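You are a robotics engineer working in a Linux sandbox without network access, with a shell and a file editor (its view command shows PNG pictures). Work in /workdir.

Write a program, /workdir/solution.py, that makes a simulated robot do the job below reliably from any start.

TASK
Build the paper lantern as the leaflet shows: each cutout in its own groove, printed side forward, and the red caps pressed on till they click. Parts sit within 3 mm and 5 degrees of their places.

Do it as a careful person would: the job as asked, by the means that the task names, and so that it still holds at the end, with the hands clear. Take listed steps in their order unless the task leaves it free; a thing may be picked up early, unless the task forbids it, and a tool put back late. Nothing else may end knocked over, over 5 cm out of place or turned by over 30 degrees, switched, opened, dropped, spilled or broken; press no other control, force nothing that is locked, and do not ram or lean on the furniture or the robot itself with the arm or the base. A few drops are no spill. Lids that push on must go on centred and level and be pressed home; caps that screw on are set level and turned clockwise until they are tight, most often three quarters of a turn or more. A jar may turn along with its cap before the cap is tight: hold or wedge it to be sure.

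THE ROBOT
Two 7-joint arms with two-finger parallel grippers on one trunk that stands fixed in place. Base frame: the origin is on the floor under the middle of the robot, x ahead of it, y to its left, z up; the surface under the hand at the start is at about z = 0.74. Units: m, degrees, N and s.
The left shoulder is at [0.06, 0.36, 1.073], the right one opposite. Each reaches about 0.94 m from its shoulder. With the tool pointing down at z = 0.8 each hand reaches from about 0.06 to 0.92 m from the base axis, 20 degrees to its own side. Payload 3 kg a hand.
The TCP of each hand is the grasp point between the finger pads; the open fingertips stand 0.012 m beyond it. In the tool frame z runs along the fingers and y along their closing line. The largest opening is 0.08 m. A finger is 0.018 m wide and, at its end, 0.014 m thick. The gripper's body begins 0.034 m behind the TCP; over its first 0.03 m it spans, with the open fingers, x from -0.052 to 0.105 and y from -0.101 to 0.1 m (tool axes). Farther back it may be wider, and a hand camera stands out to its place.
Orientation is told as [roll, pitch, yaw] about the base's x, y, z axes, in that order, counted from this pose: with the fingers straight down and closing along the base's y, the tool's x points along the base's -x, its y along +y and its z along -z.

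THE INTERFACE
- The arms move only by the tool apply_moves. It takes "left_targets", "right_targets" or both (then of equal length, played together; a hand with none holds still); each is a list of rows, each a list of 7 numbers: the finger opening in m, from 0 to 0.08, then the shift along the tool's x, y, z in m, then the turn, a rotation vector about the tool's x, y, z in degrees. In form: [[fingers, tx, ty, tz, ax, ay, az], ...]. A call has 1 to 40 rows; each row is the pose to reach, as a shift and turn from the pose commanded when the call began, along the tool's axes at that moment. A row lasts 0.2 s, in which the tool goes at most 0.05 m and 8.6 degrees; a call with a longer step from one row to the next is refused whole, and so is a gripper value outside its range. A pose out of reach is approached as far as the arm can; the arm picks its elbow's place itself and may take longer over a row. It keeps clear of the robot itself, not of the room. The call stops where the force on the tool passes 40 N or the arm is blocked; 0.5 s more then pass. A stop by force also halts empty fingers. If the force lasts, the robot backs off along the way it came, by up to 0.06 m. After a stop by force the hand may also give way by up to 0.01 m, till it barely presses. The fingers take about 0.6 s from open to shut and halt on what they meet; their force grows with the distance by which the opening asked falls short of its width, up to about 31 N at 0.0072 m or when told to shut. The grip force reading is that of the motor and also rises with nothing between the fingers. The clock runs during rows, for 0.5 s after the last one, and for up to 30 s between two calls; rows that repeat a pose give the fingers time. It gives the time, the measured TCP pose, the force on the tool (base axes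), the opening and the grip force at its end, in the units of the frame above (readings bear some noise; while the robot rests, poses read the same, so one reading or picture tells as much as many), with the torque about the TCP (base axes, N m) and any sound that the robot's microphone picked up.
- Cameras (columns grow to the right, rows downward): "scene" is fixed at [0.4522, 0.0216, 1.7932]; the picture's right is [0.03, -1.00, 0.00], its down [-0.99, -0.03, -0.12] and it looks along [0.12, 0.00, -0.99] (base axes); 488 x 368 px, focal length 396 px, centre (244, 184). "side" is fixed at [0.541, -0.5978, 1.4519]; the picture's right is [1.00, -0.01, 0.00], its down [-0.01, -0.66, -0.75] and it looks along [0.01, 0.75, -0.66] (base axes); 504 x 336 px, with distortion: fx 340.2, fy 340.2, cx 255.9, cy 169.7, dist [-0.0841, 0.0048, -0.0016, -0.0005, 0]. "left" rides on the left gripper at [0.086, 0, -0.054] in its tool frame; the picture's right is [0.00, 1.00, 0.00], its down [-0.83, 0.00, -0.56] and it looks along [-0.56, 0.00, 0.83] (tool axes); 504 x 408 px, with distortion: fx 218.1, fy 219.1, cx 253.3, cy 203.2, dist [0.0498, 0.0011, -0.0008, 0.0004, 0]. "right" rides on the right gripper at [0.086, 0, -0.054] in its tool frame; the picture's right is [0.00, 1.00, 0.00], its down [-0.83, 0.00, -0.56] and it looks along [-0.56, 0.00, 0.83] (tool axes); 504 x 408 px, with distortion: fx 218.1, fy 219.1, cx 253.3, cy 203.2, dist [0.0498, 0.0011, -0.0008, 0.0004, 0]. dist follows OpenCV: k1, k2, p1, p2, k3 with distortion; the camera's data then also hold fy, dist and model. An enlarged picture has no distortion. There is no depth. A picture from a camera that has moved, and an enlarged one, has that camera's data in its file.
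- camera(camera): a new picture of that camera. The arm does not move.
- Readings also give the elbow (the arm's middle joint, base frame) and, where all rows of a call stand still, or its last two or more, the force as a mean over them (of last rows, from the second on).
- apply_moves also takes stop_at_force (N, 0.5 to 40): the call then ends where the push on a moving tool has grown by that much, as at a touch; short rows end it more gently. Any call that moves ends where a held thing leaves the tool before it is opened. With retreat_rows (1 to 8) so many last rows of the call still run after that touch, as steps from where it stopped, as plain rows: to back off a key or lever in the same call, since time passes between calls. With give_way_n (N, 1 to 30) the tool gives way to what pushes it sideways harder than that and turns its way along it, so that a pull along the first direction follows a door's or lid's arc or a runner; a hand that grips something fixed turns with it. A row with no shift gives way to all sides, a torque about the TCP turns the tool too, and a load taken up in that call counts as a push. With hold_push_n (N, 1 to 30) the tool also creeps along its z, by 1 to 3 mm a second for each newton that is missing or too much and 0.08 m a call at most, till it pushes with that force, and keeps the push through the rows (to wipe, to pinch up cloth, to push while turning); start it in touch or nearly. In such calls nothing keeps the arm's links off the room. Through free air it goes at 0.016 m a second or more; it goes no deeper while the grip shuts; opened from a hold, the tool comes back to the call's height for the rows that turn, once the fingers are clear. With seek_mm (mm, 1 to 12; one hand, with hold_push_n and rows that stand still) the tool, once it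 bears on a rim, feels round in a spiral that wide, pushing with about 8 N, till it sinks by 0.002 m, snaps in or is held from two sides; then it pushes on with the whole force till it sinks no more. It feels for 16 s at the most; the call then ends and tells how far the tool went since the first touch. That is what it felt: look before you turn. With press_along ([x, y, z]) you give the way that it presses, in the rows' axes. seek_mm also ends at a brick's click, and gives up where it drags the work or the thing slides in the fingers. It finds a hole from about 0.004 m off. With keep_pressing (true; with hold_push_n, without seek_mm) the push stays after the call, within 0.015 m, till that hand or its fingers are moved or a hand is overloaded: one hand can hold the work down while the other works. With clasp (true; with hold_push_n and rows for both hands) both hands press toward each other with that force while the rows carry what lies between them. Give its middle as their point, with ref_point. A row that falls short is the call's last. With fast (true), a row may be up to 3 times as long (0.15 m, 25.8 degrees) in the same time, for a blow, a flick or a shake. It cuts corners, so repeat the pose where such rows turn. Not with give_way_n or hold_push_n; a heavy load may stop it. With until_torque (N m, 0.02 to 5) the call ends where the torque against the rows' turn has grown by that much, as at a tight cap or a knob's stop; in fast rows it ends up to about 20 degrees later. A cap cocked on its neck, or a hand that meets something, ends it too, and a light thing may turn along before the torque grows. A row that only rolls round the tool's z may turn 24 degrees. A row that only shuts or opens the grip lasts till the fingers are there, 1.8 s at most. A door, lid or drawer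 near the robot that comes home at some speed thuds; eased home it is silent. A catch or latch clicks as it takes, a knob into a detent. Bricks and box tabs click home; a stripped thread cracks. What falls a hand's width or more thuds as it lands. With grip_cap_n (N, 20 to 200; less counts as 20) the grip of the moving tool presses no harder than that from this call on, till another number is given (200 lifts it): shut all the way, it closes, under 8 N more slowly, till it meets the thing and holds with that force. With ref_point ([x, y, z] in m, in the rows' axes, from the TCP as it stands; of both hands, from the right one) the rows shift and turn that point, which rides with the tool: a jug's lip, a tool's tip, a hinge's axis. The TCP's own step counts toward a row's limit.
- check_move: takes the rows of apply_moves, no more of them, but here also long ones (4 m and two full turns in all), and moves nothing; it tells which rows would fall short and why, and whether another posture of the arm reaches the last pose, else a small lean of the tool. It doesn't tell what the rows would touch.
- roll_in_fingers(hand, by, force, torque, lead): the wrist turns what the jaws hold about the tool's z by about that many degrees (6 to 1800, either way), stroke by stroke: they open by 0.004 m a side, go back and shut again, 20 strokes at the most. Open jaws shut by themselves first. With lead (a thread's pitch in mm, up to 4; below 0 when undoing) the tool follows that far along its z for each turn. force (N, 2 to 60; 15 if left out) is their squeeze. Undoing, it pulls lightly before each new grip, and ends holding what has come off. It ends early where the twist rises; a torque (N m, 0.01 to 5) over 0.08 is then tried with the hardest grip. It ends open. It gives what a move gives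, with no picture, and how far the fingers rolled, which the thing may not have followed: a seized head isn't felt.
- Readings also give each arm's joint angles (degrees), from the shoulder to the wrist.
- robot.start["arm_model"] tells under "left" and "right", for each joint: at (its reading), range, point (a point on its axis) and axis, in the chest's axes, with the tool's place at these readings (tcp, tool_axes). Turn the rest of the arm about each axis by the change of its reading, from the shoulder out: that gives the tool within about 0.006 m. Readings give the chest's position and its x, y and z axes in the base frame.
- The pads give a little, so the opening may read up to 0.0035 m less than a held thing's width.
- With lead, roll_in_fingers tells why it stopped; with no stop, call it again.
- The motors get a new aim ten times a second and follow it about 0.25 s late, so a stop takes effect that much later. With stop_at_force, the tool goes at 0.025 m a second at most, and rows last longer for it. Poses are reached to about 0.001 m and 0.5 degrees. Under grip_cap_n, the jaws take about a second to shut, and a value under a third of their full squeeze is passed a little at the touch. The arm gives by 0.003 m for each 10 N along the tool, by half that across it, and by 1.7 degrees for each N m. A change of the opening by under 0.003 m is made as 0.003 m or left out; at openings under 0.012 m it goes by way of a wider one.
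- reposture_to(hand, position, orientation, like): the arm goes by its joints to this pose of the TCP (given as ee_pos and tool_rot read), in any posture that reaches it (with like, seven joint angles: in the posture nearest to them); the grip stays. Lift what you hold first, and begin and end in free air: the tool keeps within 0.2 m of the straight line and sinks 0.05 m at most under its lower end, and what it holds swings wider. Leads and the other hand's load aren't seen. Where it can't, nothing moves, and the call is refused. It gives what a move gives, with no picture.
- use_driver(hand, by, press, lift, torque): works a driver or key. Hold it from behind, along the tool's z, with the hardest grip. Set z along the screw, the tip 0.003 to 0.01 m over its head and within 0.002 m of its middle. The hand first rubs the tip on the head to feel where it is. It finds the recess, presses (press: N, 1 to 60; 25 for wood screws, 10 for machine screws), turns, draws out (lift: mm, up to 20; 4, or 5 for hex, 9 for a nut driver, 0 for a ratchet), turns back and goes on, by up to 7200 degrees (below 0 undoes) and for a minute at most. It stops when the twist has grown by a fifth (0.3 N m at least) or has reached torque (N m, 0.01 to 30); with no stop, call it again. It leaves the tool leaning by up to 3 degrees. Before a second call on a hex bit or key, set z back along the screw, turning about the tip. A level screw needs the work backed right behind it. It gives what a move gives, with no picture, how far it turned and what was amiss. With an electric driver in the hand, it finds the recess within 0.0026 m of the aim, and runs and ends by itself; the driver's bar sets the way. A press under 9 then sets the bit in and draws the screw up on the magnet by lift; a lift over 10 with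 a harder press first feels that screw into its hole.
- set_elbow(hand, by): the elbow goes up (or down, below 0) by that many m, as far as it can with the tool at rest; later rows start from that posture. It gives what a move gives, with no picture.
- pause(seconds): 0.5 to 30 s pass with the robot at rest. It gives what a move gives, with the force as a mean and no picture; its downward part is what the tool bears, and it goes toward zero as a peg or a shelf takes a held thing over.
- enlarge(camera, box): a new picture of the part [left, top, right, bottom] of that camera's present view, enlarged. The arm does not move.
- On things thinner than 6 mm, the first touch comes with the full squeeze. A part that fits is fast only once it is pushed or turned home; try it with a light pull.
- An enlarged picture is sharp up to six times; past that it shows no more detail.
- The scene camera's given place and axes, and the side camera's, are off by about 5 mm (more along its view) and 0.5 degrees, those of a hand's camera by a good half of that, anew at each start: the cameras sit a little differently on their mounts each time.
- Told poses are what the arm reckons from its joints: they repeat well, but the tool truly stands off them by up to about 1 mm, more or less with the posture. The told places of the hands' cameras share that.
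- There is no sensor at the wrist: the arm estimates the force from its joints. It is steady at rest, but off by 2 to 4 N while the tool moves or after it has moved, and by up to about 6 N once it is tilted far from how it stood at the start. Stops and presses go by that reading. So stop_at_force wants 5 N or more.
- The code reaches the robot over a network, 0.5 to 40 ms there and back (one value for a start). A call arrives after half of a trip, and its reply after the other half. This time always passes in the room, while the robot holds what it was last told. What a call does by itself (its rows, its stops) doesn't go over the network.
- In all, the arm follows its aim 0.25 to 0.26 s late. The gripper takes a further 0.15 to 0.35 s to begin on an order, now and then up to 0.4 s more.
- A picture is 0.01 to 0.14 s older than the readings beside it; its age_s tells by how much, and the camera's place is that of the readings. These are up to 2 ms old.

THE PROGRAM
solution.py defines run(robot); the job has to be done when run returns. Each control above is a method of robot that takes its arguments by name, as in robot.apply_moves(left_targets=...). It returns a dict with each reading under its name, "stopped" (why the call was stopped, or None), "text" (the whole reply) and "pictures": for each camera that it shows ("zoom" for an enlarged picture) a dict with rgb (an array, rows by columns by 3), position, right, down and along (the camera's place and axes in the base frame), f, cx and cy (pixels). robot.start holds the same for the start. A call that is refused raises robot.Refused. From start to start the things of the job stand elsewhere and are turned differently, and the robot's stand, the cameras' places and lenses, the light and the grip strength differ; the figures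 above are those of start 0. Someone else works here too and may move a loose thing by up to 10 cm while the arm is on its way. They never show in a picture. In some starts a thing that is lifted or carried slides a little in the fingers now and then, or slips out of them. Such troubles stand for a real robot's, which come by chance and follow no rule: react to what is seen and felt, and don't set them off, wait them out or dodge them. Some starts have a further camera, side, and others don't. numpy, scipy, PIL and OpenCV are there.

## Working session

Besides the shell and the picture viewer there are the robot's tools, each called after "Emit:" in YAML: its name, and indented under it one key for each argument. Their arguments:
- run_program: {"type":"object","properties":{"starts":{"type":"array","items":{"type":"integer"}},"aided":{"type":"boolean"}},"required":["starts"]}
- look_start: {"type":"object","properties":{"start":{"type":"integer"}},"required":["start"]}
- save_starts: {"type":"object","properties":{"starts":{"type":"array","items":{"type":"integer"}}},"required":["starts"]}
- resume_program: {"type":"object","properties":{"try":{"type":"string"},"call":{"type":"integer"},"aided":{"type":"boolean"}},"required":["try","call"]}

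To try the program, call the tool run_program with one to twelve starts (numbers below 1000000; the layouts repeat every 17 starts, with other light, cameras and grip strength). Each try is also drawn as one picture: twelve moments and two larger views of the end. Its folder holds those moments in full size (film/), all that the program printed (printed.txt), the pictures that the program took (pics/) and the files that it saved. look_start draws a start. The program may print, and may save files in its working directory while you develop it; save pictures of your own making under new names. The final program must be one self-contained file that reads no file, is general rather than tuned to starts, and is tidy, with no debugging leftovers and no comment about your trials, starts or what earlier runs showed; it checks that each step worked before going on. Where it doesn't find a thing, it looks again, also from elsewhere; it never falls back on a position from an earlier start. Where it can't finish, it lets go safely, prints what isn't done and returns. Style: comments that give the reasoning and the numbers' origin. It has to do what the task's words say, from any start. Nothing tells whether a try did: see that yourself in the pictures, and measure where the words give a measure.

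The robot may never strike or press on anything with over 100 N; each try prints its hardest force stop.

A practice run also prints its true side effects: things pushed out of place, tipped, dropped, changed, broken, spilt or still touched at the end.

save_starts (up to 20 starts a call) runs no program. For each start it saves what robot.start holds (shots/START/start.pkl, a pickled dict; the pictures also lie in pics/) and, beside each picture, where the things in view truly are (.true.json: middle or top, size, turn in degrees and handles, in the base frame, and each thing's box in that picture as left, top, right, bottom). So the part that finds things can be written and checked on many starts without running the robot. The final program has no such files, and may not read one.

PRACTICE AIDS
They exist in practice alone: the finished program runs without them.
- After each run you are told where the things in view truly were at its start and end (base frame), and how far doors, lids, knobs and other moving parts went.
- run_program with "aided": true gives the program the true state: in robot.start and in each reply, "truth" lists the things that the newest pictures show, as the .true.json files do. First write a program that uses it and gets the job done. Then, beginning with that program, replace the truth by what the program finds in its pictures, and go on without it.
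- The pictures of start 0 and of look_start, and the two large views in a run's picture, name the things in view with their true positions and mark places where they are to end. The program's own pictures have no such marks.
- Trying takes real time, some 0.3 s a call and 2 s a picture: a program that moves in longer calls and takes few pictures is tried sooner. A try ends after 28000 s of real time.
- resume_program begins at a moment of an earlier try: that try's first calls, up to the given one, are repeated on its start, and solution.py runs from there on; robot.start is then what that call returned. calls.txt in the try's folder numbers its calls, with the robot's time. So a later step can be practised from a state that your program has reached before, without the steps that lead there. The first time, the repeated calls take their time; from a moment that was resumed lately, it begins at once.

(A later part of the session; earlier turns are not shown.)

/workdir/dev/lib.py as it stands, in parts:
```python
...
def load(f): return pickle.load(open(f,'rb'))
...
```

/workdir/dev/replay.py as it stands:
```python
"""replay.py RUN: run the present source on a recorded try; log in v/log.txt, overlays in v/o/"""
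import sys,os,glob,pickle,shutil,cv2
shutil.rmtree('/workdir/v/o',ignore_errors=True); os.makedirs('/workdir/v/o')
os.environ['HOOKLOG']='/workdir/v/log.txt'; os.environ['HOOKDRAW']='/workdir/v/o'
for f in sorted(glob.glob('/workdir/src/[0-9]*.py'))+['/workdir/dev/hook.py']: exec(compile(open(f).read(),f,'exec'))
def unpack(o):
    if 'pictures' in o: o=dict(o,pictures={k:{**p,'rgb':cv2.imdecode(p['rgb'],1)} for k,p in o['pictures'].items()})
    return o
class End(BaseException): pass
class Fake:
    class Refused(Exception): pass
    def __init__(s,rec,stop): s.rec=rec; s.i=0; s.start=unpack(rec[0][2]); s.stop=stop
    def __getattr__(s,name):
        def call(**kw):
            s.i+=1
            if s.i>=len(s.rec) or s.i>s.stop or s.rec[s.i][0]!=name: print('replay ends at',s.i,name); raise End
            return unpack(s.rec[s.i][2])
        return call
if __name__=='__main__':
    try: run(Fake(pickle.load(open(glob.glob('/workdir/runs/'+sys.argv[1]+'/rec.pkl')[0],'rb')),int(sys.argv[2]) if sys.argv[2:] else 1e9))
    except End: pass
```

```bash
cd /workdir && cat src/55_finder.py src/58_planner.py
```

```text
# ----------------------------------------------------------------------------------------------
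# Finding the things
# ----------------------------------------------------------------------------------------------

# Shares of red and green in each card's colour.
CARD_COLOURS = {"diffuser": (0.36, 0.34), "star": (0.52, 0.39), "mountain": (0.19, 0.34), "forest": (0.14, 0.46),
                "village": (0.69, 0.19), "fir": (0.24, 0.48), "gate": (0.50, 0.34)}
# Camera places (hand, x, y) that cover the arms' reach; the later ones look behind tall things.
STATIONS = (("right", 0.58, -0.33), ("left", 0.58, 0.36), ("right", 0.55, -0.05), ("left", 0.62, 0.10),
            ("right", 0.66, -0.45), ("left", 0.66, 0.45), ("right", 0.40, -0.20), ("left", 0.40, 0.25))


class Finder:
    def __init__(self, bench):
        self.bench = bench

    def overviews(self):
        """Views from high above: from three stations first, then from one more each time."""
        views = []
        for side, x, y in STATIONS:
            hand = getattr(self.bench, side)
            self.bench.travel(hand, eye_pose(np.array([x, y, TABLE + 0.45]), 0, 17))
            views.append(hand.look())
            if len(views) >= 3:
                yield views

    def survey(self):
        """Find all that isn't known, looking from further stations while something is missing."""
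        bench = self.bench
        for views in self.overviews():
            if not bench.frame:
                self.find_frame(PlanView(views))
                if not bench.frame:
                    continue
                self.calibrate()
            plan = PlanView(views)
            if not bench.mat:
                self.find_mat(plan)
            self.find_stands(plan)
            self.find_loose(plan)
            if not self.missing():
                return
        raise Trouble("not found: " + ", ".join(self.missing()))

    def missing(self):
        names = [b.name for b in self.bench.parts] + [b.name for b in (self.bench.frame, self.bench.mat) if b]
        wanted = ("frame", "mat", "roof", "tealight", "tealight", "cap", "cap", *CARD_ORDER)
        return list((collections.Counter(wanted) - collections.Counter(names)).elements())

    def frame_in(self, view, T):
        """The frame as one picture has it, near this pose. The camera may be 10 mm off where it is told to sit."""
        frame = Body(FRAME, T, name="frame")
        snap([view], frame, grid_moves(spread(16, 2), spread(16, 2), spread(8, 4), about_z=spread(3, 3)), 1.2)
        snap([view], frame, grid_moves(spread(3, 1), spread(3, 1), spread(4, 2), about_z=spread(2, 1)), 0.5)
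        frame.outlines = fit([view], [frame.loosen((6, 6, 5, 1, 1, 3))], reaches=(2.5, 1.5, 0.8, 0.4))
        return frame

    def find_frame(self, plan):
        for T in plan.search(FRAME, ON_MAT, range(0, 360, 4), 3):
            view = self.bench.look_at(Body(FRAME, T, name="frame"), distance=0.32)
            frame = self.frame_in(view, T)
            if frame.support > 0.65:
                self.bench.frame, frame.colour = frame, colour_in(view, frame)
                return

    def calibrate(self):
        """Find how the cameras truly sit on the hands: so that the frame stands in one place
        from whichever side it is seen, and the fingers where they are."""
        bench, frame = self.bench, self.bench.frame
        marks = Body(finger_marks(WIDE_OPEN / 2 / MM), np.eye(4), hand=True)
        seen_at = {}
        for hand in sorted(bench.hands, key=lambda h: gap(h.T, frame.T)[0]):
            own = Body(FRAME, upright(*frame.T[:2, 3], ON_MAT, heading(frame.T)), (9, 9, 2, 0.4, 0.4, 3))
            toward = frame.T[:3, 3] - hand.shoulder
            yaws = np.degrees(np.arctan2(toward[1], toward[0])) + np.array([0, -80, 80])
            views = [bench.look_at(frame, 25, yaw + spread(10, 10), [hand], 0.30) for yaw in yaws]
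            fingers = hand.look(apply(hand.T, marks.shape.bounds))
            fingers.blockers = []
            free = [hand.mount] + [v.carrier.loosen(POSTURE) for v in views]
            for _ in range(3):    # a picture that misled in one round is set right by the better camera of the next
                outlines = [self.frame_in(view, own.T).outlines[0] for view in views]
                for outline in outlines:
                    outline.body = own
                for reach in (30, 15, 8, 4, 2):
                    solve(outlines, [own, *free], reach * MM)
                fit([*views, fingers], [own, marks], reaches=(3, 2, 1, 0.5), also_free=free)
                if own.support > 0.85 and marks.support > 0.6:
                    break
            seen_at[hand] = own.T
        # Each arm stands off its told poses by its own millimetre or so. Let them meet in the middle.
        middle = np.mean([T[:3, 3] for T in seen_at.values()], 0)
        for hand, T in seen_at.items():
            hand.base = pose(middle - T[:3, 3])
            frame.loosen(FLAT, hand.base @ T)

    def find_mat(self, plan):
        bench = self.bench
        mat = Body(MAT, plan.search(MAT, TABLE, np.arange(0, 180, 1.5), 1)[0], (8, 8, 1, 0.1, 0.1, 2), name="mat")
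        fit(plan.views, [mat], bench.bodies(), (6, 3, 2))
        if mat.support > 0.5:
            # The leaflet stands 25 mm behind the mat and leans back by 20 degrees. Keep out of all that strip.
            away = upright(*mat.T[:3, 3], heading(mat.T) + 180 * (mat.T[0, 1] < 0))
            steps = [box(-500, 500, 180 + 0.36 * z, 400, 0, z + 10, False) for z in range(0, 260, 10)]
            # The table ends at a wall, 225 mm beyond the mat's left end. 35 mm are left for the hand to turn in.
            wall = box(-700, -580, -700, 400, 0, 1000, False)
            bench.mat, bench.keep_out = mat, Body(Shape([*steps, wall]), away)
            bench.keep_out.colour = (170, 162, 150)    # white paper, as the hands' cameras show it

    def find_stands(self, plan):
        bench = self.bench
        if len(bench.stands) == 2:
            return
        loaded = {n: joined([(STANDS[n], np.eye(4))] + [(CARD, T) for T in slot_places(n)]) for n in STANDS}
        tried = [s.T for s in bench.stands]
        for T in plan.search(loaded[3], ON_MAT, range(0, 180, 3), 40):
            if len(bench.stands) == 2 or len(tried) == 5:
                break
            if any(gap(T, other)[0] < 0.12 for other in tried) or not self.is_free(T):
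                continue
            tried.append(T)
            T = T @ upright(0, 0, 0, 180 * (T[0, 1] < 0))    # its y away from the robot
            view = bench.look_at(Body(loaded[4], T, name="stand"), 38, [heading(T) + 90])
            for count in (4, 3):    # three slots would fit a part of four
                if self.read_stand(view, Body(loaded[count], T), count):
                    break
        if len(bench.stands) == 2:
            cards = [p for p in bench.parts if p.kind is CARDS]
            distances = np.linalg.norm([[shares(c.colour) - CARD_COLOURS[n] for n in CARD_ORDER] for c in cards], axis=2)
            for i, j in zip(*linear_sum_assignment(distances ** 2)):
                cards[i].name = CARD_ORDER[j]

    def read_stand(self, view, whole, count):
        """Fit a stand and its cards, and note each card's colour and printed side."""
        bench = self.bench
        for _ in range(2):
            snap([view], whole, grid_moves(spread(8, 2), spread(64, 2), about_z=spread(1.5, 1.5)), 1.2, bench.bodies())
        stand = Body(STANDS[count], whole.T, FLAT, name="stand")
        cards = [Part(CARDS, whole.T @ T, "card") for T in slot_places(count)]
        for card in cards:
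            snap([view], card, grid_moves(about_x=spread(4, 0.4)), 0.5, [stand, *cards])
            card.loosen((3, 1.5, 1, 3, 0.3, 1)).stand = stand
        fit([view], [stand, *cards], bench.bodies(), (3, 2, 1, 0.5))
        if min(b.support for b in [stand, *cards]) < 0.7:
            return False
        x, z = np.meshgrid(np.arange(-70, 70, 0.3), np.arange(CARD_HEIGHT - 7.5, CARD_HEIGHT - 1.5, 0.3))
        for card in cards:
            bar = sample(view.smooth, view.project(apply(card.T, np.dstack([x, 0 * x - 1, z]) * MM))[0])
            card.colour, light = np.median(bar, (0, 1)), bar.mean(2)
            # The print's snow stands out of the top bar by 14 % or more, the grain of a blank face by 3 %.
            card.blank = np.percentile(light - ndimage.median_filter(light, 15), 99.5) < 0.06 * light.mean()
        # The diffuser is blank on both sides. It counts as facing like the others.
        for card in cards:
            if np.linalg.norm(shares(card.colour) - CARD_COLOURS["diffuser"]) < 0.07:
                card.blank = np.mean([other.blank for other in cards if other is not card]) > 0.5
        for card, slot in zip(cards, slot_places(count)):
            card.slot = slot @ upright(0, 0, 0, 180 * card.blank)
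            card.loosen(CARDS.slack, stand.T @ card.slot)
        stand.colour = colour_in(view, stand, cards)
        bench.stands.append(stand)
        bench.parts += cards
        return True

    def search(self, part, likely):
        """Find a part that was dropped or moved, however it lies: near its last place, then further off.
        Till then it keeps its last pose, so that the hands stay as high as it can stand."""
        bench, others = self.bench, self.bench.bodies(part)
        spot = np.r_[part.middle[:2], ON_MAT + 0.05]
        place = Body(Shape([box(-120, 120, -120, 120, -50, 30)]), pose(spot), name=part.name)
        far = 0.3 if part.kind in (CARDS, ROOFS) else 0.7    # round things roll
        rounds = ((views, far) for views in itertools.islice(self.overviews(), 0, None, 2))
        for views, reach in itertools.chain([(bench.look_around(part, place, 0.38), 0.17)], rounds):
            for T in hunt(views, part, others, spot, reach, likely) if views else ():
                twin = Body(part.shape, T, name=part.name)
                points = apply(T, part.shape.skin)
                afloat = np.min(points[:, 2] - bench.room(part, bench.keep_out).heights(points)) > 0.04
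                if afloat or twin.middle[0] < 0.2 or twin.middle[2] < TABLE - 0.01:
                    continue
                close = bench.look_around(part, twin, 0.3)
                if close and self.pin_down(close, part, twin, others, likely):
                    # Nothing lies in the table or the mat, whatever the pictures make of it.
                    points = apply(twin.T, part.shape.skin)
                    sunk = np.median(np.sort(points[:, 2] - Room([bench.mat], TABLE).heights(points))[:9])
                    part.loosen(part.kind.slack, shifted(twin.T, UP * np.clip(-sunk, 0, 2 * MM))).stand = None
                    if part.kind is CARDS:
                        bench.note_slot(part)
                    return
        raise DeadEnd(f"the {part.name} can't be found")

    def pin_down(self, views, part, twin, others, likely=()):
        """Bring the twin to the part's pose in close views, by its colour and then by its edges. Where some
        of it lies in shadow, its colour leads further astray. False if it isn't there."""
        twin.T, fits = hunt(views, part, others, twin.middle, 0.06, [twin.T, *likely])[0], []
        for _ in range(2):    # the second time from the best of the first
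            for T in part.look_alikes(twin.T):
                for slack, reaches in ((4, (4, 2, 1, 0.6)), (15, (12, 8, 8, 4, 4, 2, 1, 0.6))):
                    fits.append(Body(part.shape, T, (slack,) * 3 + (3 * slack,) * 3, name=part.name))
                    fit(views, fits[-1:], [b for b in others if b.shape is not CARD], reaches)
            best = max(fits, key=lambda body: body.seen * (body.support - 0.55))
            twin.T = part.like_last(best.T)
            if part.kind is not ROOFS and not 0.45 < best.support < 0.75:
                break
        return best.support > 0.6 and best.seen >= 40

    def follow(self, body):
        """Find the frame or a stand, with what sits in it, near where it was."""
        bench, was = self.bench, body.T
        whole = joined([(b.shape, inverse(was) @ b.T) for b in [body, *bench.riders(body)]])
        for views in self.overviews():
            places = PlanView(views).search(whole, ON_MAT, heading(was) + spread(60, 3), 30)
            for T in [T for T in places if gap(T, was)[0] < 0.16][:3]:
                bench.put(body, T)
                view = bench.look_at(Body(whole, T, name=body.name), 30, distance=0.32, through=body)
                twin = Body(whole, T)
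                moves = grid_moves(spread(14, 2), spread(14, 2), about_z=spread(3, 1.5))
                snap([view], twin, moves, 1.2, bench.bodies(body, *bench.riders(body)))
                bench.put(body, twin.T)
                if bench.refit([view], body, 3, FLAT):
                    return
            bench.put(body, was)
        raise DeadEnd(f"the {body.name} can't be found")

    def is_free(self, T):
        """Whether no known thing, bar the mat, stands at this place."""
        return self.bench.room().margin(np.array([[*T[:2, 3], ON_MAT + 3 * MM]]), False) > 0

    def red_spots(self, plan):
        """Places of red spots of a cap's size, the reddest first."""
        spots = []
        for view in plan.views:
            image, covered = plan.redrawn(view, ON_MAT + 8 * MM)
            r, g, b = np.moveaxis(image, -1, 0)
            redness = (r - 2 * g + b) / (r + 10) * (r > b) * covered    # 0.7 for a cap, about 0 for wood
            count, _, stats, centres = cv2.connectedComponentsWithStats((redness > 0.3).astype(np.uint8))
            for area, centre in zip(stats[1:, cv2.CC_STAT_AREA] * (plan.CELL / MM) ** 2, centres[1:, ::-1]):
                top = np.r_[plan.CORNER + centre * plan.CELL, ON_MAT + 8 * MM]
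                if 60 < area < 700 and view.visible(top[None], self.bench.bodies(self.bench.mat))[0]:
                    spots.append((abs(area - 330), upright(*top)))
        return [T for _, T in sorted(spots, key=lambda spot: spot[0])]

    def find_loose(self, plan):
        """The roof, tealights and caps. Each candidate has to bear a close look."""
        bench = self.bench
        for kind, name in ((ROOFS, "roof"), (TEALIGHTS, "tealight"), (CAPS, "cap")):
            if name not in self.missing():
                continue
            if kind is CAPS:
                places = self.red_spots(plan)
            elif kind is ROOFS:
                places = plan.search(ROOF, ON_MAT - 3 * MM, range(0, 180, 4), 12)
            else:
                places = plan.search(Shape(lines=circle(0, 0, 20, 18.5)), ON_MAT - 3 * MM, [0], 12)
            tried = []
            for T in places:
                if name not in self.missing() or len(tried) == 4:
                    break
                if self.is_free(T) and all(gap(T, other)[0] > 0.015 for other in tried):
                    tried.append(T)
                    part = Part(kind, upright(*T[:2, 3], bench.floor_under(T), heading(T)), name)
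                    if self.examine(part):
                        bench.parts.append(part)

    def examine(self, part):
        """Look closely at a loose part from two sides. It may lie aslant on the mat's edge."""
        bench = self.bench
        slack = {ROOFS: (4, 4, 4, 4, 4, 2), TEALIGHTS: (4, 4, 4, 15, 15, 0.01), CAPS: (4, 4, 4, 3, 3, 0.01)}[part.kind]
        first = bench.look_at(part, 20, distance=0.24)
        if part.kind is not CAPS:
            tilts = spread(4, 2) if part.kind is ROOFS else spread(24, 8)
            moves = grid_moves(spread(10, 2), spread(10, 2), spread(4, 4), about_x=tilts, about_y=tilts)
            snap([first], part, moves, 1.5, bench.bodies())
        if not bench.refit([first], part, 10, slack):
            return False
        yaw = heading(first.carrier.T @ pose(rotation=FINGERS_DOWN))
        second = bench.look_at(part, 25, [yaw + a for a in (-120, -90, -60, 60, 90, 120)], distance=0.24)
        fit([first, second], [part.loosen(slack)], bench.bodies(), (5, 4))
        found = bench.refit([first, second], part, 0, slack)
        part.loosen(part.kind.slack).colour = colour_in(first, part)
        return found


# ----------------------------------------------------------------------------------------------
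# Choosing the hand and the grip
# ----------------------------------------------------------------------------------------------

# grasp: the tool's pose in the part's axes; width: mm between the pads; odd: the part has to be taken anew.
Plan = collections.namedtuple("Plan", "part hand grasp width odd")
CROWDING = {0: np.inf, 2: 8.0, 4: 4.0, 8: 1.0, 14: 0.0}    # cost of each margin (mm)
APPROACH = (0, 0.02, 0.04)    # the hand comes along its fingers; 40 mm back, they are clear of the part
MEETING = np.array([0.45, 0.0, 1.1])    # where the hands meet: midway between the arms, well above all


def opening_for(part, width):
    """How far the fingers open (m) to take a part where it is so wide (mm). A card's window leaves less room."""
    return (width + (part.kind.room if width == part.kind.width else 12)) * MM


def letting_go(kind, held):
    """How far above its seat a part is let go. The fingers don't fit between the cards, so a
    card slides the last bit of its groove, from where the fingertips are 1.5 mm above them."""
    if kind is not CARDS:
        return 0.0
    tips = apply(inverse(held), np.array([[-9, 0, FINGERTIP], [9, 0, FINGERTIP]]) * MM)
    return (CARD_HEIGHT + 1.5) * MM - tips[:, 2].min()


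def cheapest(hand, options, room, backs=(0,), limit=np.inf, sequel=None):
    """Of (cost, tool's pose, opening, choice), the best (cost, choice) under the limit, with strain and crowding
    added, and what `sequel(choice, limit)` says the next step would cost."""
    least, best = limit, None
    for cost, T, opening, choice in sorted(options, key=lambda option: option[0]):
        if cost >= least:
            break
        cost += hand.strain(T)
        if cost < least:
            cost += max(CROWDING[room.clearance(hand, backed(T, back), opening)] for back in backs)
        if cost < least and sequel:
            cost += sequel(choice, least - cost)
        if cost < least:
            least, best = cost, choice
    return (np.inf, None) if best is None else (least, best)


class Planner:
    def __init__(self, bench):
        self.bench = bench

    def best_seat(self, hand, kind, held, seats, room, limit=np.inf):
        options = []
        for seat in seats:
            T = self.bench.frame.T @ seat @ inverse(held)
            cost = hand.strain(shifted(T, UP * (kind.entry + 14) * MM))
            options.append((cost, shifted(T, UP * letting_go(kind, held)), (kind.width + 9) * MM, seat))
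        return cheapest(hand, options, room, limit=limit)

    def plan(self, parts, seats):
        """The easiest way to take one of these parts: such that it can go straight to one of these seats, else at all."""
        plan = self.direct(parts, seats) or self.odd(parts, seats)
        if not plan:
            raise DeadEnd(f"neither hand can get hold of the {parts[0].name}", parts[0])
        return plan

    def direct(self, parts, seats):
        least, best = np.inf, None
        for part in parts:
            kind, room, opening = part.kind, self.bench.room(part), opening_for(part, part.kind.width)
            for (grip, cost), hand in itertools.product(sorted(kind.grips, key=lambda g: g[1]), self.bench.hands):
                cost += gap(hand.T, part.T)[0]
                options = [(c, part.T @ turned @ grip, opening, turned @ grip) for turned, c in kind.turns]
                taking, grasp = cheapest(hand, options, room, APPROACH, least - cost)
                if grasp is not None:
                    setting, seat = self.best_seat(hand, kind, inverse(grip), seats, room, least - cost - taking)
                    if seat is not None:
                        least, best = cost + taking + setting, Plan(part, hand, grasp, kind.width, False)
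        return best

    def odd(self, parts, seats):
        least, best = np.inf, None
        for part, hand in itertools.product(parts, self.bench.hands):
            # The fingers point down or level, and steeply if they can.
            options = [(cost + 3 * (1 + T[2, 2]), T, opening_for(part, width), Plan(part, hand, G, width, True))
                       for G, cost, width in part.odd_grips() if (T := part.T @ G)[2, 2] < 0.1]
            final = part.needs_hand_over(UP @ part.T[:3, :3]) and self.final_grips(self.bench.other(hand), part.kind, seats)
            sequel = final and (lambda plan, limit: self.meeting(hand, inverse(plan.grasp), final, 15, limit)[0])
            cost, plan = cheapest(hand, options, self.bench.room(part), APPROACH, least, sequel)
            if plan:
                least, best = cost, plan
        return best

    def final_grips(self, hand, kind, seats):
        """(Cost, grip) of the grips with which a hand can set a part in, best first."""
        room = self.bench.room()
        grips = [(cost + self.best_seat(hand, kind, inverse(G), seats, room)[0], G) for G, cost in kind.grips]
        return sorted(grips, key=lambda grip: grip[0])

    def meeting(self, giver, held, grips, margin, limit=np.inf):
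        """How the other hand can take a part out of this one with one of these grips, keeping so many mm off:
        the cost, the giver's pose and the grip."""
        taker, best = self.bench.other(giver), (limit, None, None)
        for cost, grip in grips:
            beside = held @ grip    # the taker in the giver's axes
            if cost >= best[0] or not 50 < angle_between(beside[:3, 2], UP) < 170:
                continue
            skin = apply(beside, hand_skin(11)[::4])
            apart = min(gripper_shape(16).outside(skin).min(), HAND_REST.outside(skin).min()) / MM
            if apart < margin:
                continue
            # The two tools make a V, each coming from its own side. It may lean toward the robot and be turned.
            middle, across = unit(UP + beside[:3, 2]), unit(UP - beside[:3, 2])
            axes = np.column_stack([middle, across, np.cross(middle, across)])
            for lean, spin in itertools.product((0, 30, 60), (0, -25, 25, -50, 50)):
                R = turn((0, 90 - lean, 0)) @ turn((spin + 90 + 90 * giver.sign, 0, 0)) @ axes.T
                T = pose(MEETING - R @ beside[:3, 3] / 2, R)
                total = cost + 0.2 * max(0, 30 - apart) + (lean + abs(spin)) / 40
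                for hand, V in [(giver, T), (taker, T @ beside), *((taker, V) for V in viewpoints(T, held, grip))]:
                    total += hand.strain(V) / 2 if total < best[0] else 0
                if total < best[0]:
                    best = (total, T, grip)
        return best

    def standing_place(self, hand):
        """The tool's pose that sets its part down on a free spot, as nearly upright as the hand can."""
        bench, part, room = self.bench, hand.held, self.bench.room()
        radius = np.linalg.norm(part.shape.bounds[0, :2]) + 0.04    # room for open fingers all round
        disc = np.array([(x, y, 0) for x in spread(1, 0.1) for y in spread(1, 0.1) if np.hypot(x, y) <= 1]) * radius
        # On the mat or just in front of it: other people's things stand further out.
        mat = apply(bench.mat.T, MAT.bounds)
        spots = [np.array([x, y, 0]) for x in np.arange(mat[:, 0].min() - 0.1, 0.72, 0.02)
                 for y in np.arange(mat[:, 1].min() + 0.04, mat[:, 1].max() - 0.04, 0.02)]
        spots = [p + UP * room.heights(p[None]) for p in spots if np.ptp(room.heights(p + disc)) == 0]
        spots = sorted((p for p in spots if p[2] < ON_MAT + MM), key=lambda p: np.linalg.norm(p - (0.52, 0.2 * hand.sign, 0)))
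        options = []
        for tilt, yaw in itertools.product(spread(60, 10), range(0, 360, 20)):
            R = turn((0, 0, yaw)) @ turn(tilt * part.T[1, :3]) @ inverse(part.T)[:3, :3]    # tilted about the closing line
            points = apply(pose(rotation=R) @ part.T, part.shape.skin)
            options += [(0.3 * abs(tilt) + i / 5, T := pose(spot - (*points.mean(0)[:2], points[:, 2].min()), R),
                         opening_for(part, part.kind.width), T) for i, spot in enumerate(spots[:30:3])]
        return cheapest(hand, options, room, APPROACH)[1]

    def way_out(self, hand):
        """The direction in which to draw a card that lay anyhow: it may be wedged, or hooked on a pin."""
        room, normal = self.bench.room(), (hand.T @ hand.held.T)[:3, 1]
        points = apply(hand.T, np.vstack([apply(hand.held.T, hand.held.patches()[0]), hand_skin(1)[::8]]))
        ways = [UP, unit(UP - 0.95 * normal * normal[2]), unit(UP + normal * np.sign(normal[2]))]
        return min(ways, key=lambda way: sum(np.sum((p := points + d * way)[:, 2] < room.heights(p) - 2 * MM)
                                             for d in np.arange(0.005, 0.06, 0.005)))


def viewpoints(T, held, grip):
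    """From where the taker looks at what the giver (at T) holds: aslant from the side away from it, then straight."""
    grasp = T @ held @ grip
    away = np.sign(grasp[:3, 1] @ T[:3, 2]) or 1
    return [backed(grasp @ pose(rotation=turn((35 * away, 0, 0))), 0.17), backed(grasp, 0.1)]
```

```bash
cd /workdir && grep -n "TROUBLE\|^.\{10\}take\|show_card" runs/031_start38/log.txt | head -30; echo; grep -n "TROUBLE" runs/031_start37/log.txt runs/031_start3/log.txt runs/031_start40/log.txt
```

```text
82: 56 100.8 take 
121: 83 146.8 take 
136: 94 170.1 TROUBLE the tealight slipped out of the fingers
200:107 196.6 take 
236:132 249.1 take 
255:145 269.6 show_card left
269:156 288.1 show_card left
291:171 310.9 TROUBLE the diffuser caught 93 mm short of its seat
299:175 312.9 show_card left
309:183 328.7 show_card left
329:197 350.6 TROUBLE the diffuser caught 93 mm short of its seat
337:201 352.7 show_card left
347:209 368.4 show_card left
367:223 390.2 TROUBLE the diffuser caught 93 mm short of its seat
375:227 392.2 show_card left
423:262 424.3 TROUBLE the diffuser caught 92 mm short of its seat
431:266 426.3 show_card left
453:283 447.9 show_card left
481:304 471.7 TROUBLE the diffuser can't be lined up
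503:317 481.5 TROUBLE the diffuser caught 92 mm short of its seat
511:321 483.5 show_card left
525:332 502.3 show_card left
537:341 519.0 show_card left
539:342 522.9 TROUBLE the diffuser slipped out of the fingers
558:361 557.3 TROUBLE neither hand can get hold of the diffuser
576:379 606.1 TROUBLE neither hand can get hold of the diffuser
594:397 652.7 TROUBLE neither hand can get hold of the diffuser
595:397 652.7 TROUBLE the diffuser couldn't be built in

runs/031_start37/log.txt:327:220 344.7 TROUBLE the fir slipped out of the fingers
runs/031_start37/log.txt:424:292 466.6 TROUBLE the gate caught 91 mm short of its seat
runs/031_start37/log.txt:462:318 504.3 TROUBLE the gate caught 92 mm short of its seat
runs/031_start37/log.txt:500:344 541.6 TROUBLE the gate caught 94 mm short of its seat
runs/031_start37/log.txt:528:362 564.2 TROUBLE the gate caught 97 mm short of its seat
runs/031_start3/log.txt:372:253 394.4 TROUBLE the fir caught 96 mm short of its seat
runs/031_start3/log.txt:493:336 518.0 TROUBLE the fingers missed the cap
runs/031_start3/log.txt:589:371 587.8 TROUBLE neither hand can get hold of the cap
runs/031_start3/log.txt:651:383 617.7 TROUBLE neither hand can get hold of the cap
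runs/031_start3/log.txt:713:395 659.4 TROUBLE neither hand can get hold of the cap
runs/031_start3/log.txt:714:395 659.4 TROUBLE the cap couldn't be built in
```

```bash
cd /workdir && sed -n 235,345p runs/031_start38/log.txt | cut -c1-230
```

```text
132 249.1 plan diffuser left grasp [-15.0 -4.2 100.9] lean 2 width 2.06 odd False tool tilt 3 cpu 0.6
132 249.1 take 
133 250.8     apply r 1 [45.9 0.0 -0.1 -20.5]  -> [727.5 -13.2 974.3] F [0.7 -0.8 -0.7] w 46.0 g 0 
134 254.3     repos r 1 [0.0 0.0 0.0 0.0] {'hand': 'right', 'position': [0.35009999999999997, -0.41, 1.103], 'orientation': [0.0, 0.0, 0.0], 'like': [0.0, -50.0, 0.0, 155.0, 0.0, 75.0, 0.0]} -> [350.2 -409.9 1103.0] F [1.6 -0.1 0.
135 258.1     apply l 16 [22.1 -509.4 -103.6 156.3]  -> [858.4 305.1 944.6] F [-2.4 -0.6 1.2] w 22.0 g 0 
136 258.1   fit [136] stand 0.94/154 moved [0.0 -0.3 -0.6][-0.1 -0.1 -0.1] at [806.3 290.0 748.0] -89.9 tilt 0.1
136 258.1   fit [136] diffuser 0.96/112 moved [0.1 0.0 -0.2][0.0 0.1 0.0] at [866.3 290.1 753.8] -89.8 tilt 0.0
137 261.2     apply l 4 [22.1 -0.1 -1.3 50.1] {'stop_at_force': 8.0} -> [859.3 305.0 894.8] F [-1.8 -0.2 1.9] w 22.0 g 0 
138 261.2   fit [138] diffuser 0.95/110 moved [-0.2 -0.2 -0.3][-0.2 0.1 0.0] at [866.1 290.3 753.6] -89.8 tilt 0.0
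138 261.2   fit [136, 138] diffuser 0.95/222 moved [-0.1 -0.2 -0.3][-0.2 0.1 0.0] at [866.1 290.2 753.6] -89.8 tilt 0.0
138 261.2 close_on 
139 262.1     apply l 1 [22.1 0.1 0.1 15.1]  -> [860.3 305.4 880.0] F [-1.7 1.0 2.5] w 22.0 g 0 
140 264.0     apply l 3 [22.1 0.1 -0.2 25.1] {'stop_at_force': 8.0} -> [861.0 305.3 854.6] F [-2.3 1.0 1.5] w 22.0 g 0 
141 264.9     apply l 1 [0.0 0.0 0.0 0.0]  -> [861.2 305.2 854.7] F [-0.5 -0.1 2.2] w 1.3 g 43 
142 266.8     apply l 7 [0.0 0.9 4.4 -158.4]  -> [858.5 306.1 1013.5] F [0.1 -0.9 2.3] w 1.3 g 43 
142 266.8 set_in left  
143 269.6     apply l 10 [0.0 -235.8 -159.8 -7.6]  -> [698.6 70.8 1013.2] F [-2.4 -0.5 3.2] w 1.0 g 43 
143 269.6       off seat [-0.2 1.1 150.7][-0.1 0.0 0.0]
145 269.6   fit [144, 145] frame 0.95/897 moved [-0.2 -0.1 -0.1][0.1 0.0 -0.2] at [651.2 73.8 747.3] -111.9 tilt 0.2
145 269.6   fit [145] corners 0.50/6 moved [-0.3 0.0 -0.1][-0.0 -0.1 0.0] at [-15.4 0.0 101.1] 180.0 tilt 0.4
145 269.6 show_card left
146 273.9     apply l 17 [0.0 -114.5 -255.2 -66.3]  -> [418.5 59.0 1078.8] F [-1.2 -1.1 2.2] w 1.0 g 43 
147 277.8     apply r 17 [80.0 -69.6 209.0 -45.2]  -> [419.8 -201.1 1147.7] F [-0.9 -1.8 -0.4] w 80.0 g 0 
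148 278.9     set_e r 1 [0.0 0.0 0.0 0.0] {'hand': 'right', 'by': 0.3} -> [419.6 -201.0 1147.9] F [-0.5 -0.5 -0.7] w 80.0 g 0 right hand out of reach, approached as far as the arm can: row 1
149 278.9   fit [149] diffuser 0.91/164 moved [0.7 0.6 0.4][-0.0 -0.3 -0.0] at [419.6 59.7 1073.3] -180.0 tilt 177.2
150 281.4     repos r 1 [0.0 0.0 0.0 0.0] {'hand': 'right', 'position': [0.35009999999999997, -0.41, 1.103], 'orientation': [0.0, 0.0, 0.0], 'like': [0.0, -50.0, 0.0, 155.0, 0.0, 75.0, 0.0]} -> [349.8 -409.8 1102.9] F [-0.6 -2.1 -
151 285.4     apply l 17 [0.0 -278.4 12.4 61.8]  -> [697.6 72.2 1018.3] F [-1.0 0.5 -0.6] w 1.0 g 44 
151 285.4       off seat [-1.2 -0.3 150.2][-0.2 0.1 0.1]
153 285.4   fit [152, 153] frame 0.96/921 moved [-0.1 -0.2 0.2][-0.1 0.0 0.0] at [651.0 74.0 747.5] -111.8 tilt 0.1
153 285.4   fit [153] corners 1.00/6 moved [1.2 -0.0 -0.0][-0.0 -0.1 -0.0] at [-11.3 -0.0 107.6] -180.0 tilt 2.6
154 288.1     apply l 3 [0.0 1.6 0.6 38.8] {'stop_at_force': 8.0} -> [697.7 71.9 979.4] F [-2.2 1.5 1.3] w 1.0 g 43 
154 288.1       off seat [0.1 -0.3 110.8][-0.1 -0.0 0.0]
156 288.1   fit [155, 156] frame 0.94/929 moved [-0.0 -0.1 -0.2][0.1 -0.0 -0.0] at [651.4 73.9 747.3] -111.9 tilt 0.1
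156 288.1   fit [156] corners 0.67/6 moved [0.1 -0.0 0.3][0.0 0.2 -0.0] at [-10.2 -0.0 107.2] -180.0 tilt 3.0
156 288.1 show_card left
157 289.4     apply l 2 [0.0 -1.8 -0.0 -39.8]  -> [697.5 71.6 1018.7] F [-0.6 0.0 2.1] w 1.0 g 43 
157 289.4       off seat [-0.6 -0.2 150.5][-0.3 0.3 0.1]
158 293.3     apply l 17 [0.0 -117.0 -254.7 -55.4]  -> [419.1 59.9 1080.0] F [-1.2 -1.9 1.9] w 1.0 g 43 
159 297.3     apply r 17 [80.0 -68.6 209.4 -44.5]  -> [418.4 -200.4 1147.6] F [1.2 -1.1 -0.7] w 80.0 g 0 
160 298.3     set_e r 1 [0.0 0.0 0.0 0.0] {'hand': 'right', 'by': 0.3} -> [418.4 -200.1 1147.7] F [0.2 -0.4 -0.5] w 80.0 g 0 right hand out of reach, approached as far as the arm can: row 1
161 298.3   fit [161] diffuser 0.88/162 moved [0.4 0.3 0.1][0.0 -0.2 -0.0] at [419.3 60.2 1079.7] -180.0 tilt 179.9
162 300.9     repos r 1 [0.0 0.0 0.0 0.0] {'hand': 'right', 'position': [0.35009999999999997, -0.41, 1.103], 'orientation': [0.0, 0.0, 0.0], 'like': [0.0, -50.0, 0.0, 155.0, 0.0, 75.0, 0.0]} -> [350.0 -410.5 1102.5] F [-0.6 -0.7 -
163 304.8     apply l 17 [0.0 -278.2 11.3 60.2]  -> [697.3 71.6 1020.1] F [-2.6 -1.4 2.3] w 1.0 g 43 
163 304.8       off seat [0.0 0.5 151.6][0.2 -0.2 0.0]
165 304.8   fit [164, 165] frame 0.95/921 moved [-0.2 -0.1 0.3][-0.0 0.0 0.0] at [651.2 73.7 747.5] -111.8 tilt 0.1
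165 304.8   fit [165] corners 1.00/6 moved [1.2 -0.0 -0.0][-0.0 -0.1 -0.0] at [-11.3 -0.0 107.6] -180.0 tilt 2.6
166 307.7     apply l 4 [0.0 3.2 -0.5 40.7] {'stop_at_force': 8.0} -> [697.2 72.4 979.0] F [-1.2 0.4 0.4] w 1.0 g 43 
166 307.7       off seat [0.4 -0.1 110.6][0.3 -0.4 0.1]
168 307.7   fit [167, 168] frame 0.94/931 moved [0.1 -0.1 -0.2][0.0 0.0 -0.0] at [651.2 74.1 747.3] -111.9 tilt 0.1
168 307.7   fit [168] corners 0.50/6 moved [-0.1 -0.0 0.4][0.0 0.3 -0.0] at [-10.1 -0.0 107.2] -180.0 tilt 3.0
169 308.9     apply l 2 [0.0 -0.9 -0.0 1.2]  -> [697.4 70.9 977.9] F [-1.7 1.2 1.1] w 1.0 g 44 
169 308.9       off seat [0.6 0.7 109.8][0.3 0.0 0.1]
170 310.2     apply l 20 [0.0 5.2 -0.6 98.3] {'stop_at_force': 8.0} -> [697.4 71.9 972.8] F [-1.6 1.2 1.4] w 1.0 g 43 stopped in row 4 (left hand): touch
170 310.2       off seat [-0.6 0.3 104.7][0.3 0.1 0.1]
171 310.9     apply l 1 [0.0 -0.3 0.0 -6.2]  -> [696.8 71.4 979.0] F [-3.0 1.4 1.0] w 1.0 g 43 
171 310.9       off seat [-0.1 -0.1 110.8][0.3 0.2 0.1]
171 310.9 TROUBLE the diffuser caught 93 mm short of its seat
171 310.9 set_in left  
172 311.8     apply l 2 [0.0 -1.9 0.3 -39.9]  -> [697.3 72.1 1018.8] F [-1.1 0.8 1.5] w 1.0 g 42 
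172 311.8       off seat [-0.9 0.4 150.6][0.4 0.2 0.1]
173 312.9     apply l 3 [0.0 -0.7 -0.2 -0.1]  -> [696.6 71.2 1018.9] F [-1.5 1.8 1.2] w 1.0 g 43 
173 312.9       off seat [0.2 -0.1 150.7][0.3 0.2 0.1]
175 312.9   fit [174, 175] frame 0.95/923 moved [-0.0 0.0 0.2][-0.0 -0.0 0.0] at [651.1 73.7 747.5] -111.8 tilt 0.1
175 312.9   fit [175] corners 0.50/6 moved [0.1 -0.0 0.1][-0.0 0.0 0.0] at [-10.3 -0.0 107.5] 180.0 tilt 2.8
175 312.9 show_card left
176 317.2     apply l 17 [0.0 -116.3 -253.1 -57.3]  -> [420.0 60.2 1080.9] F [-2.1 1.4 1.4] w 1.0 g 43 
177 321.1     apply r 17 [80.0 -69.1 210.1 -45.3]  -> [418.7 -200.0 1148.2] F [1.3 -1.2 -0.4] w 80.0 g 0 
178 322.2     set_e r 1 [0.0 0.0 0.0 0.0] {'hand': 'right', 'by': 0.3} -> [418.5 -200.0 1148.2] F [0.8 -1.1 0.1] w 80.0 g 0 right hand out of reach, approached as far as the arm can: row 1
179 322.2   fit [179] diffuser 0.84/163 moved [0.2 0.2 0.0][0.0 0.0 0.0] at [420.1 60.4 1081.0] 179.8 tilt 179.3
180 324.8     repos r 1 [0.0 0.0 0.0 0.0] {'hand': 'right', 'position': [0.35009999999999997, -0.41, 1.103], 'orientation': [0.0, 0.0, 0.0], 'like': [0.0, -50.0, 0.0, 155.0, 0.0, 75.0, 0.0]} -> [350.2 -410.7 1103.2] F [0.4 -1.2 0.
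181 328.7     apply l 17 [0.0 -277.4 11.3 60.9]  -> [696.2 71.1 1019.3] F [-1.1 0.0 3.7] w 1.0 g 43 
181 328.7       off seat [-0.6 -0.9 150.8][0.0 0.3 0.1]
183 328.7   fit [182, 183] frame 0.96/908 moved [-0.1 0.1 -0.1][-0.0 0.0 -0.0] at [651.2 73.8 747.4] -111.9 tilt 0.1
183 328.7   fit [183] corners 0.50/6 moved [0.6 -0.0 0.3][0.0 0.2 -0.0] at [-12.0 -0.0 107.0] -180.0 tilt 2.0
183 328.7 show_card left
184 333.0     apply l 17 [0.0 -114.6 -253.4 -58.1]  -> [418.9 60.3 1080.1] F [-3.3 -0.5 0.2] w 1.0 g 43 
185 336.9     apply r 17 [80.0 -68.8 210.3 -44.0]  -> [418.8 -199.4 1147.1] F [-1.2 -0.2 0.7] w 80.0 g 0 
186 338.1     set_e r 1 [0.0 0.0 0.0 0.0] {'hand': 'right', 'by': 0.3} -> [418.9 -199.6 1147.1] F [-1.0 -1.1 -0.3] w 80.0 g 0 right hand out of reach, approached as far as the arm can: row 1
187 338.1   fit [187] diffuser 0.95/164 moved [0.1 0.6 0.5][-0.0 -0.2 0.0] at [419.4 60.8 1080.0] -180.0 tilt 179.5
188 340.6     repos r 1 [0.0 0.0 0.0 0.0] {'hand': 'right', 'position': [0.35009999999999997, -0.41, 1.103], 'orientation': [0.0, 0.0, 0.0], 'like': [0.0, -50.0, 0.0, 155.0, 0.0, 75.0, 0.0]} -> [349.7 -410.2 1102.4] F [-0.5 -0.8 -
189 344.6     apply l 17 [0.0 -278.1 10.8 61.2]  -> [697.0 71.1 1018.6] F [-2.4 -0.4 1.3] w 1.0 g 43 
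189 344.6       off seat [-0.8 -0.5 150.0][-0.2 0.2 0.3]
191 344.6   fit [190, 191] frame 0.95/914 moved [-0.2 -0.1 0.1][0.0 0.0 0.0] at [651.2 73.9 747.5] -111.8 tilt 0.1
191 344.6   fit [191] corners 0.50/6 moved [0.6 0.0 0.4][-0.0 0.2 0.0] at [-12.0 0.0 107.0] 180.0 tilt 2.0
192 347.4     apply l 3 [0.0 0.9 1.0 39.6] {'stop_at_force': 8.0} -> [697.8 70.6 979.4] F [-0.8 0.3 0.8] w 1.0 g 43 
192 347.4       off seat [0.0 -0.0 111.3][-0.3 0.4 -0.2]
194 347.4   fit [193, 194] frame 0.94/907 moved [-0.0 0.1 -0.1][0.1 -0.0 -0.0] at [651.3 73.9 747.3] -111.9 tilt 0.1
194 347.4   fit [194] corners 0.50/6 moved [0.5 -0.0 0.4][-0.0 0.2 0.0] at [-11.9 -0.0 107.0] 180.0 tilt 2.0
195 348.7     apply l 2 [0.0 0.2 -0.2 1.1]  -> [697.7 70.5 978.3] F [-0.9 0.0 1.4] w 1.0 g 43 
195 348.7       off seat [0.3 0.2 110.2][-0.3 0.4 -0.2]
196 349.9     apply l 20 [0.0 2.8 0.4 98.6] {'stop_at_force': 8.0} -> [698.8 71.3 972.3] F [-0.7 0.0 2.8] w 1.0 g 43 stopped in row 4 (left hand): touch
196 349.9       off seat [-0.9 0.8 104.2][-0.4 0.4 -0.1]
197 350.6     apply l 1 [0.0 -0.2 -0.0 -6.7]  -> [698.1 70.3 979.7] F [-1.7 0.1 2.8] w 1.0 g 43 
197 350.6       off seat [0.3 0.7 111.6][-0.3 0.4 -0.1]
197 350.6 TROUBLE the diffuser caught 93 mm short of its seat
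197 350.6 set_in left  
198 351.6     apply l 2 [0.0 -1.1 -0.1 -40.0]  -> [697.9 70.4 1019.5] F [0.7 -0.8 -0.6] w 1.0 g 43 
198 351.6       off seat [0.3 0.6 151.4][-0.3 0.4 -0.1]
199 352.7     apply l 3 [0.0 -0.2 -0.7 0.1]  -> [697.9 70.4 1019.6] F [0.0 0.0 0.4] w 1.0 g 43 
199 352.7       off seat [0.3 0.5 151.5][-0.3 0.4 -0.2]
201 352.7   fit [200, 201] frame 0.96/916 moved [-0.0 0.1 0.1][-0.0 0.0 -0.0] at [651.4 73.9 747.5] -111.9 tilt 0.1
201 352.7   fit [201] corners 0.50/6 moved [-0.3 -0.0 -0.1][0.0 -0.1 -0.0] at [-11.1 -0.0 107.5] -180.0 tilt 1.7
201 352.7 show_card left
202 356.9     apply l 17 [0.0 -116.1 -254.4 -56.9]  -> [419.0 58.6 1080.0] F [-2.0 0.4 2.6] w 1.0 g 43 
203 360.8     apply r 17 [80.0 -69.8 209.4 -46.0]  -> [419.4 -200.3 1148.1] F [0.2 -1.2 -0.6] w 80.0 g 0 
204 361.9     set_e r 1 [0.0 0.0 0.0 0.0] {'hand': 'right', 'by': 0.3} -> [419.2 -200.2 1148.2] F [-0.3 -0.8 -0.2] w 80.0 g 0 right hand out of reach, approached as far as the arm can: row 1
205 361.9   fit [205] diffuser 0.87/164 moved [-0.7 0.5 -0.1][-0.0 0.4 -0.0] at [419.7 59.1 1080.2] 180.0 tilt 176.8
206 364.5     repos r 1 [0.0 0.0 0.0 0.0] {'hand': 'right', 'position': [0.35009999999999997, -0.41, 1.103], 'orientation': [0.0, 0.0, 0.0], 'like': [0.0, -50.0, 0.0, 155.0, 0.0, 75.0, 0.0]} -> [349.8 -409.7 1103.1] F [0.6 0.9 -0.
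207 368.4     apply l 17 [0.0 -277.9 11.5 61.4]  -> [696.7 71.2 1018.5] F [-2.1 -0.4 1.9] w 1.0 g 44 
207 368.4       off seat [-0.2 -0.4 150.2][0.1 -0.4 0.3]
209 368.4   fit [208, 209] frame 0.96/836 moved [0.2 -0.2 -0.1][0.0 -0.0 -0.0] at [651.2 73.8 747.4] -111.9 tilt 0.1
```

```bash
cd /workdir && time python dev/replay.py 031_start38 200 && ls v/o | tail -22 | tr '\n' ' ' && python - <<'E'
import cv2,numpy as np
ims=[cv2.resize(cv2.imread(f'/workdir/v/o/{n:03d}.jpg'),None,fx=.6,fy=.6,interpolation=cv2.INTER_AREA) for n in (153,156,168,149,161,194)]
cv2.imwrite('/workdir/v/m.jpg',np.vstack([np.hstack(ims[:3]),np.hstack(ims[3:])]))
E
```

```text
A setback: the tealight slipped out of the fingers.
A setback: the diffuser caught 93 mm short of its seat.
A setback: the diffuser caught 93 mm short of its seat.
replay ends at 201 enlarge
144.jpg 145.jpg 149.jpg 152.jpg 153.jpg 155.jpg 156.jpg 161.jpg 164.jpg 165.jpg 167.jpg 168.jpg 174.jpg 175.jpg 179.jpg 182.jpg 183.jpg 187.jpg 190.jpg 191.jpg 193.jpg 194.jpg 
real	0m52.301s
user	0m54.442s
sys	0m3.954s
```

View /workdir/v/m.jpg

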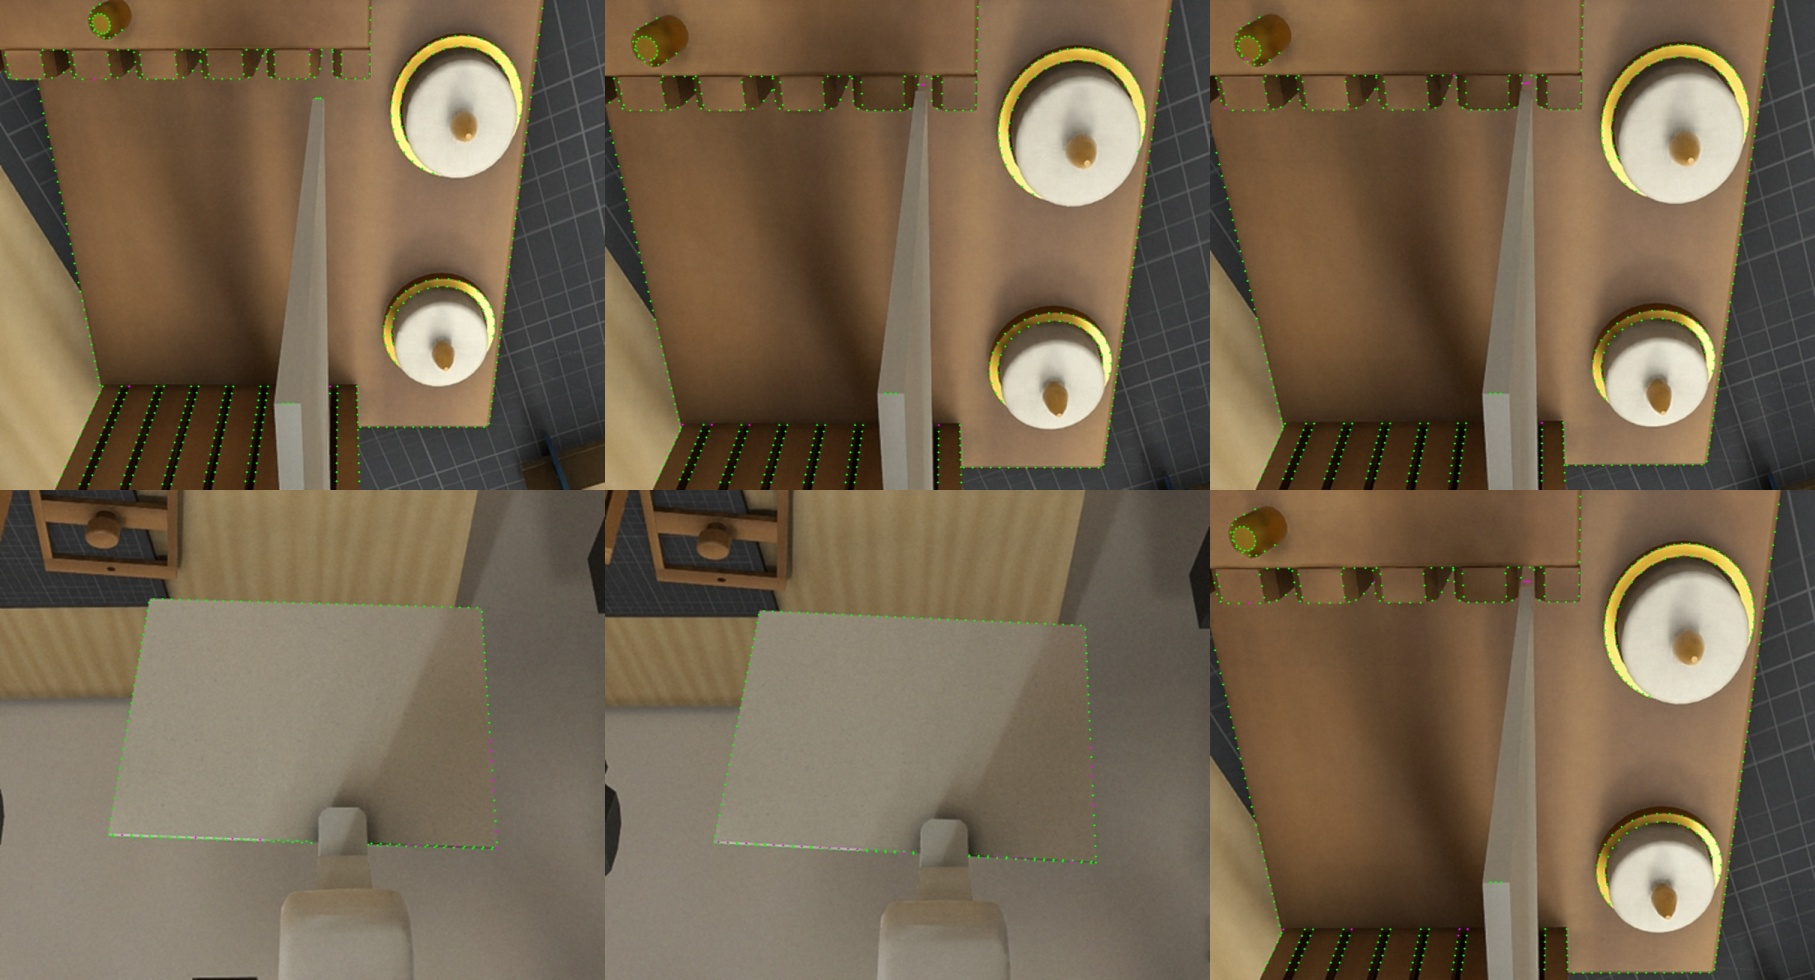

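```bash
cd /workdir && python - <<'E'
import cv2,numpy as np,pickle
rec=pickle.load(open('runs/031_start38/rec.pkl','rb'))
rows=[]
for n in (145,153,156,168,194):
    im=cv2.imdecode(rec[n][2]['pictures']['zoom']['rgb'],1)[...,::-1]
    ov=cv2.imread(f'v/o/{n:03d}.jpg')
    cx,cy=(265,75)
    a=cv2.resize(np.ascontiguousarray(im[cy-40:cy+40,cx-30:cx+30]),None,fx=6,fy=6,interpolation=cv2.INTER_CUBIC)
    b=cv2.resize(ov[2*cy-80:2*cy+80,2*cx-60:2*cx+60],None,fx=3,fy=3,interpolation=cv2.INTER_CUBIC)
    rows.append(np.vstack([a,b]))
cv2.imwrite('v/m.jpg',np.clip(np.hstack(rows).astype(float)*1.6,0,255).astype(np.uint8))
E
```

```text
(no output)
```

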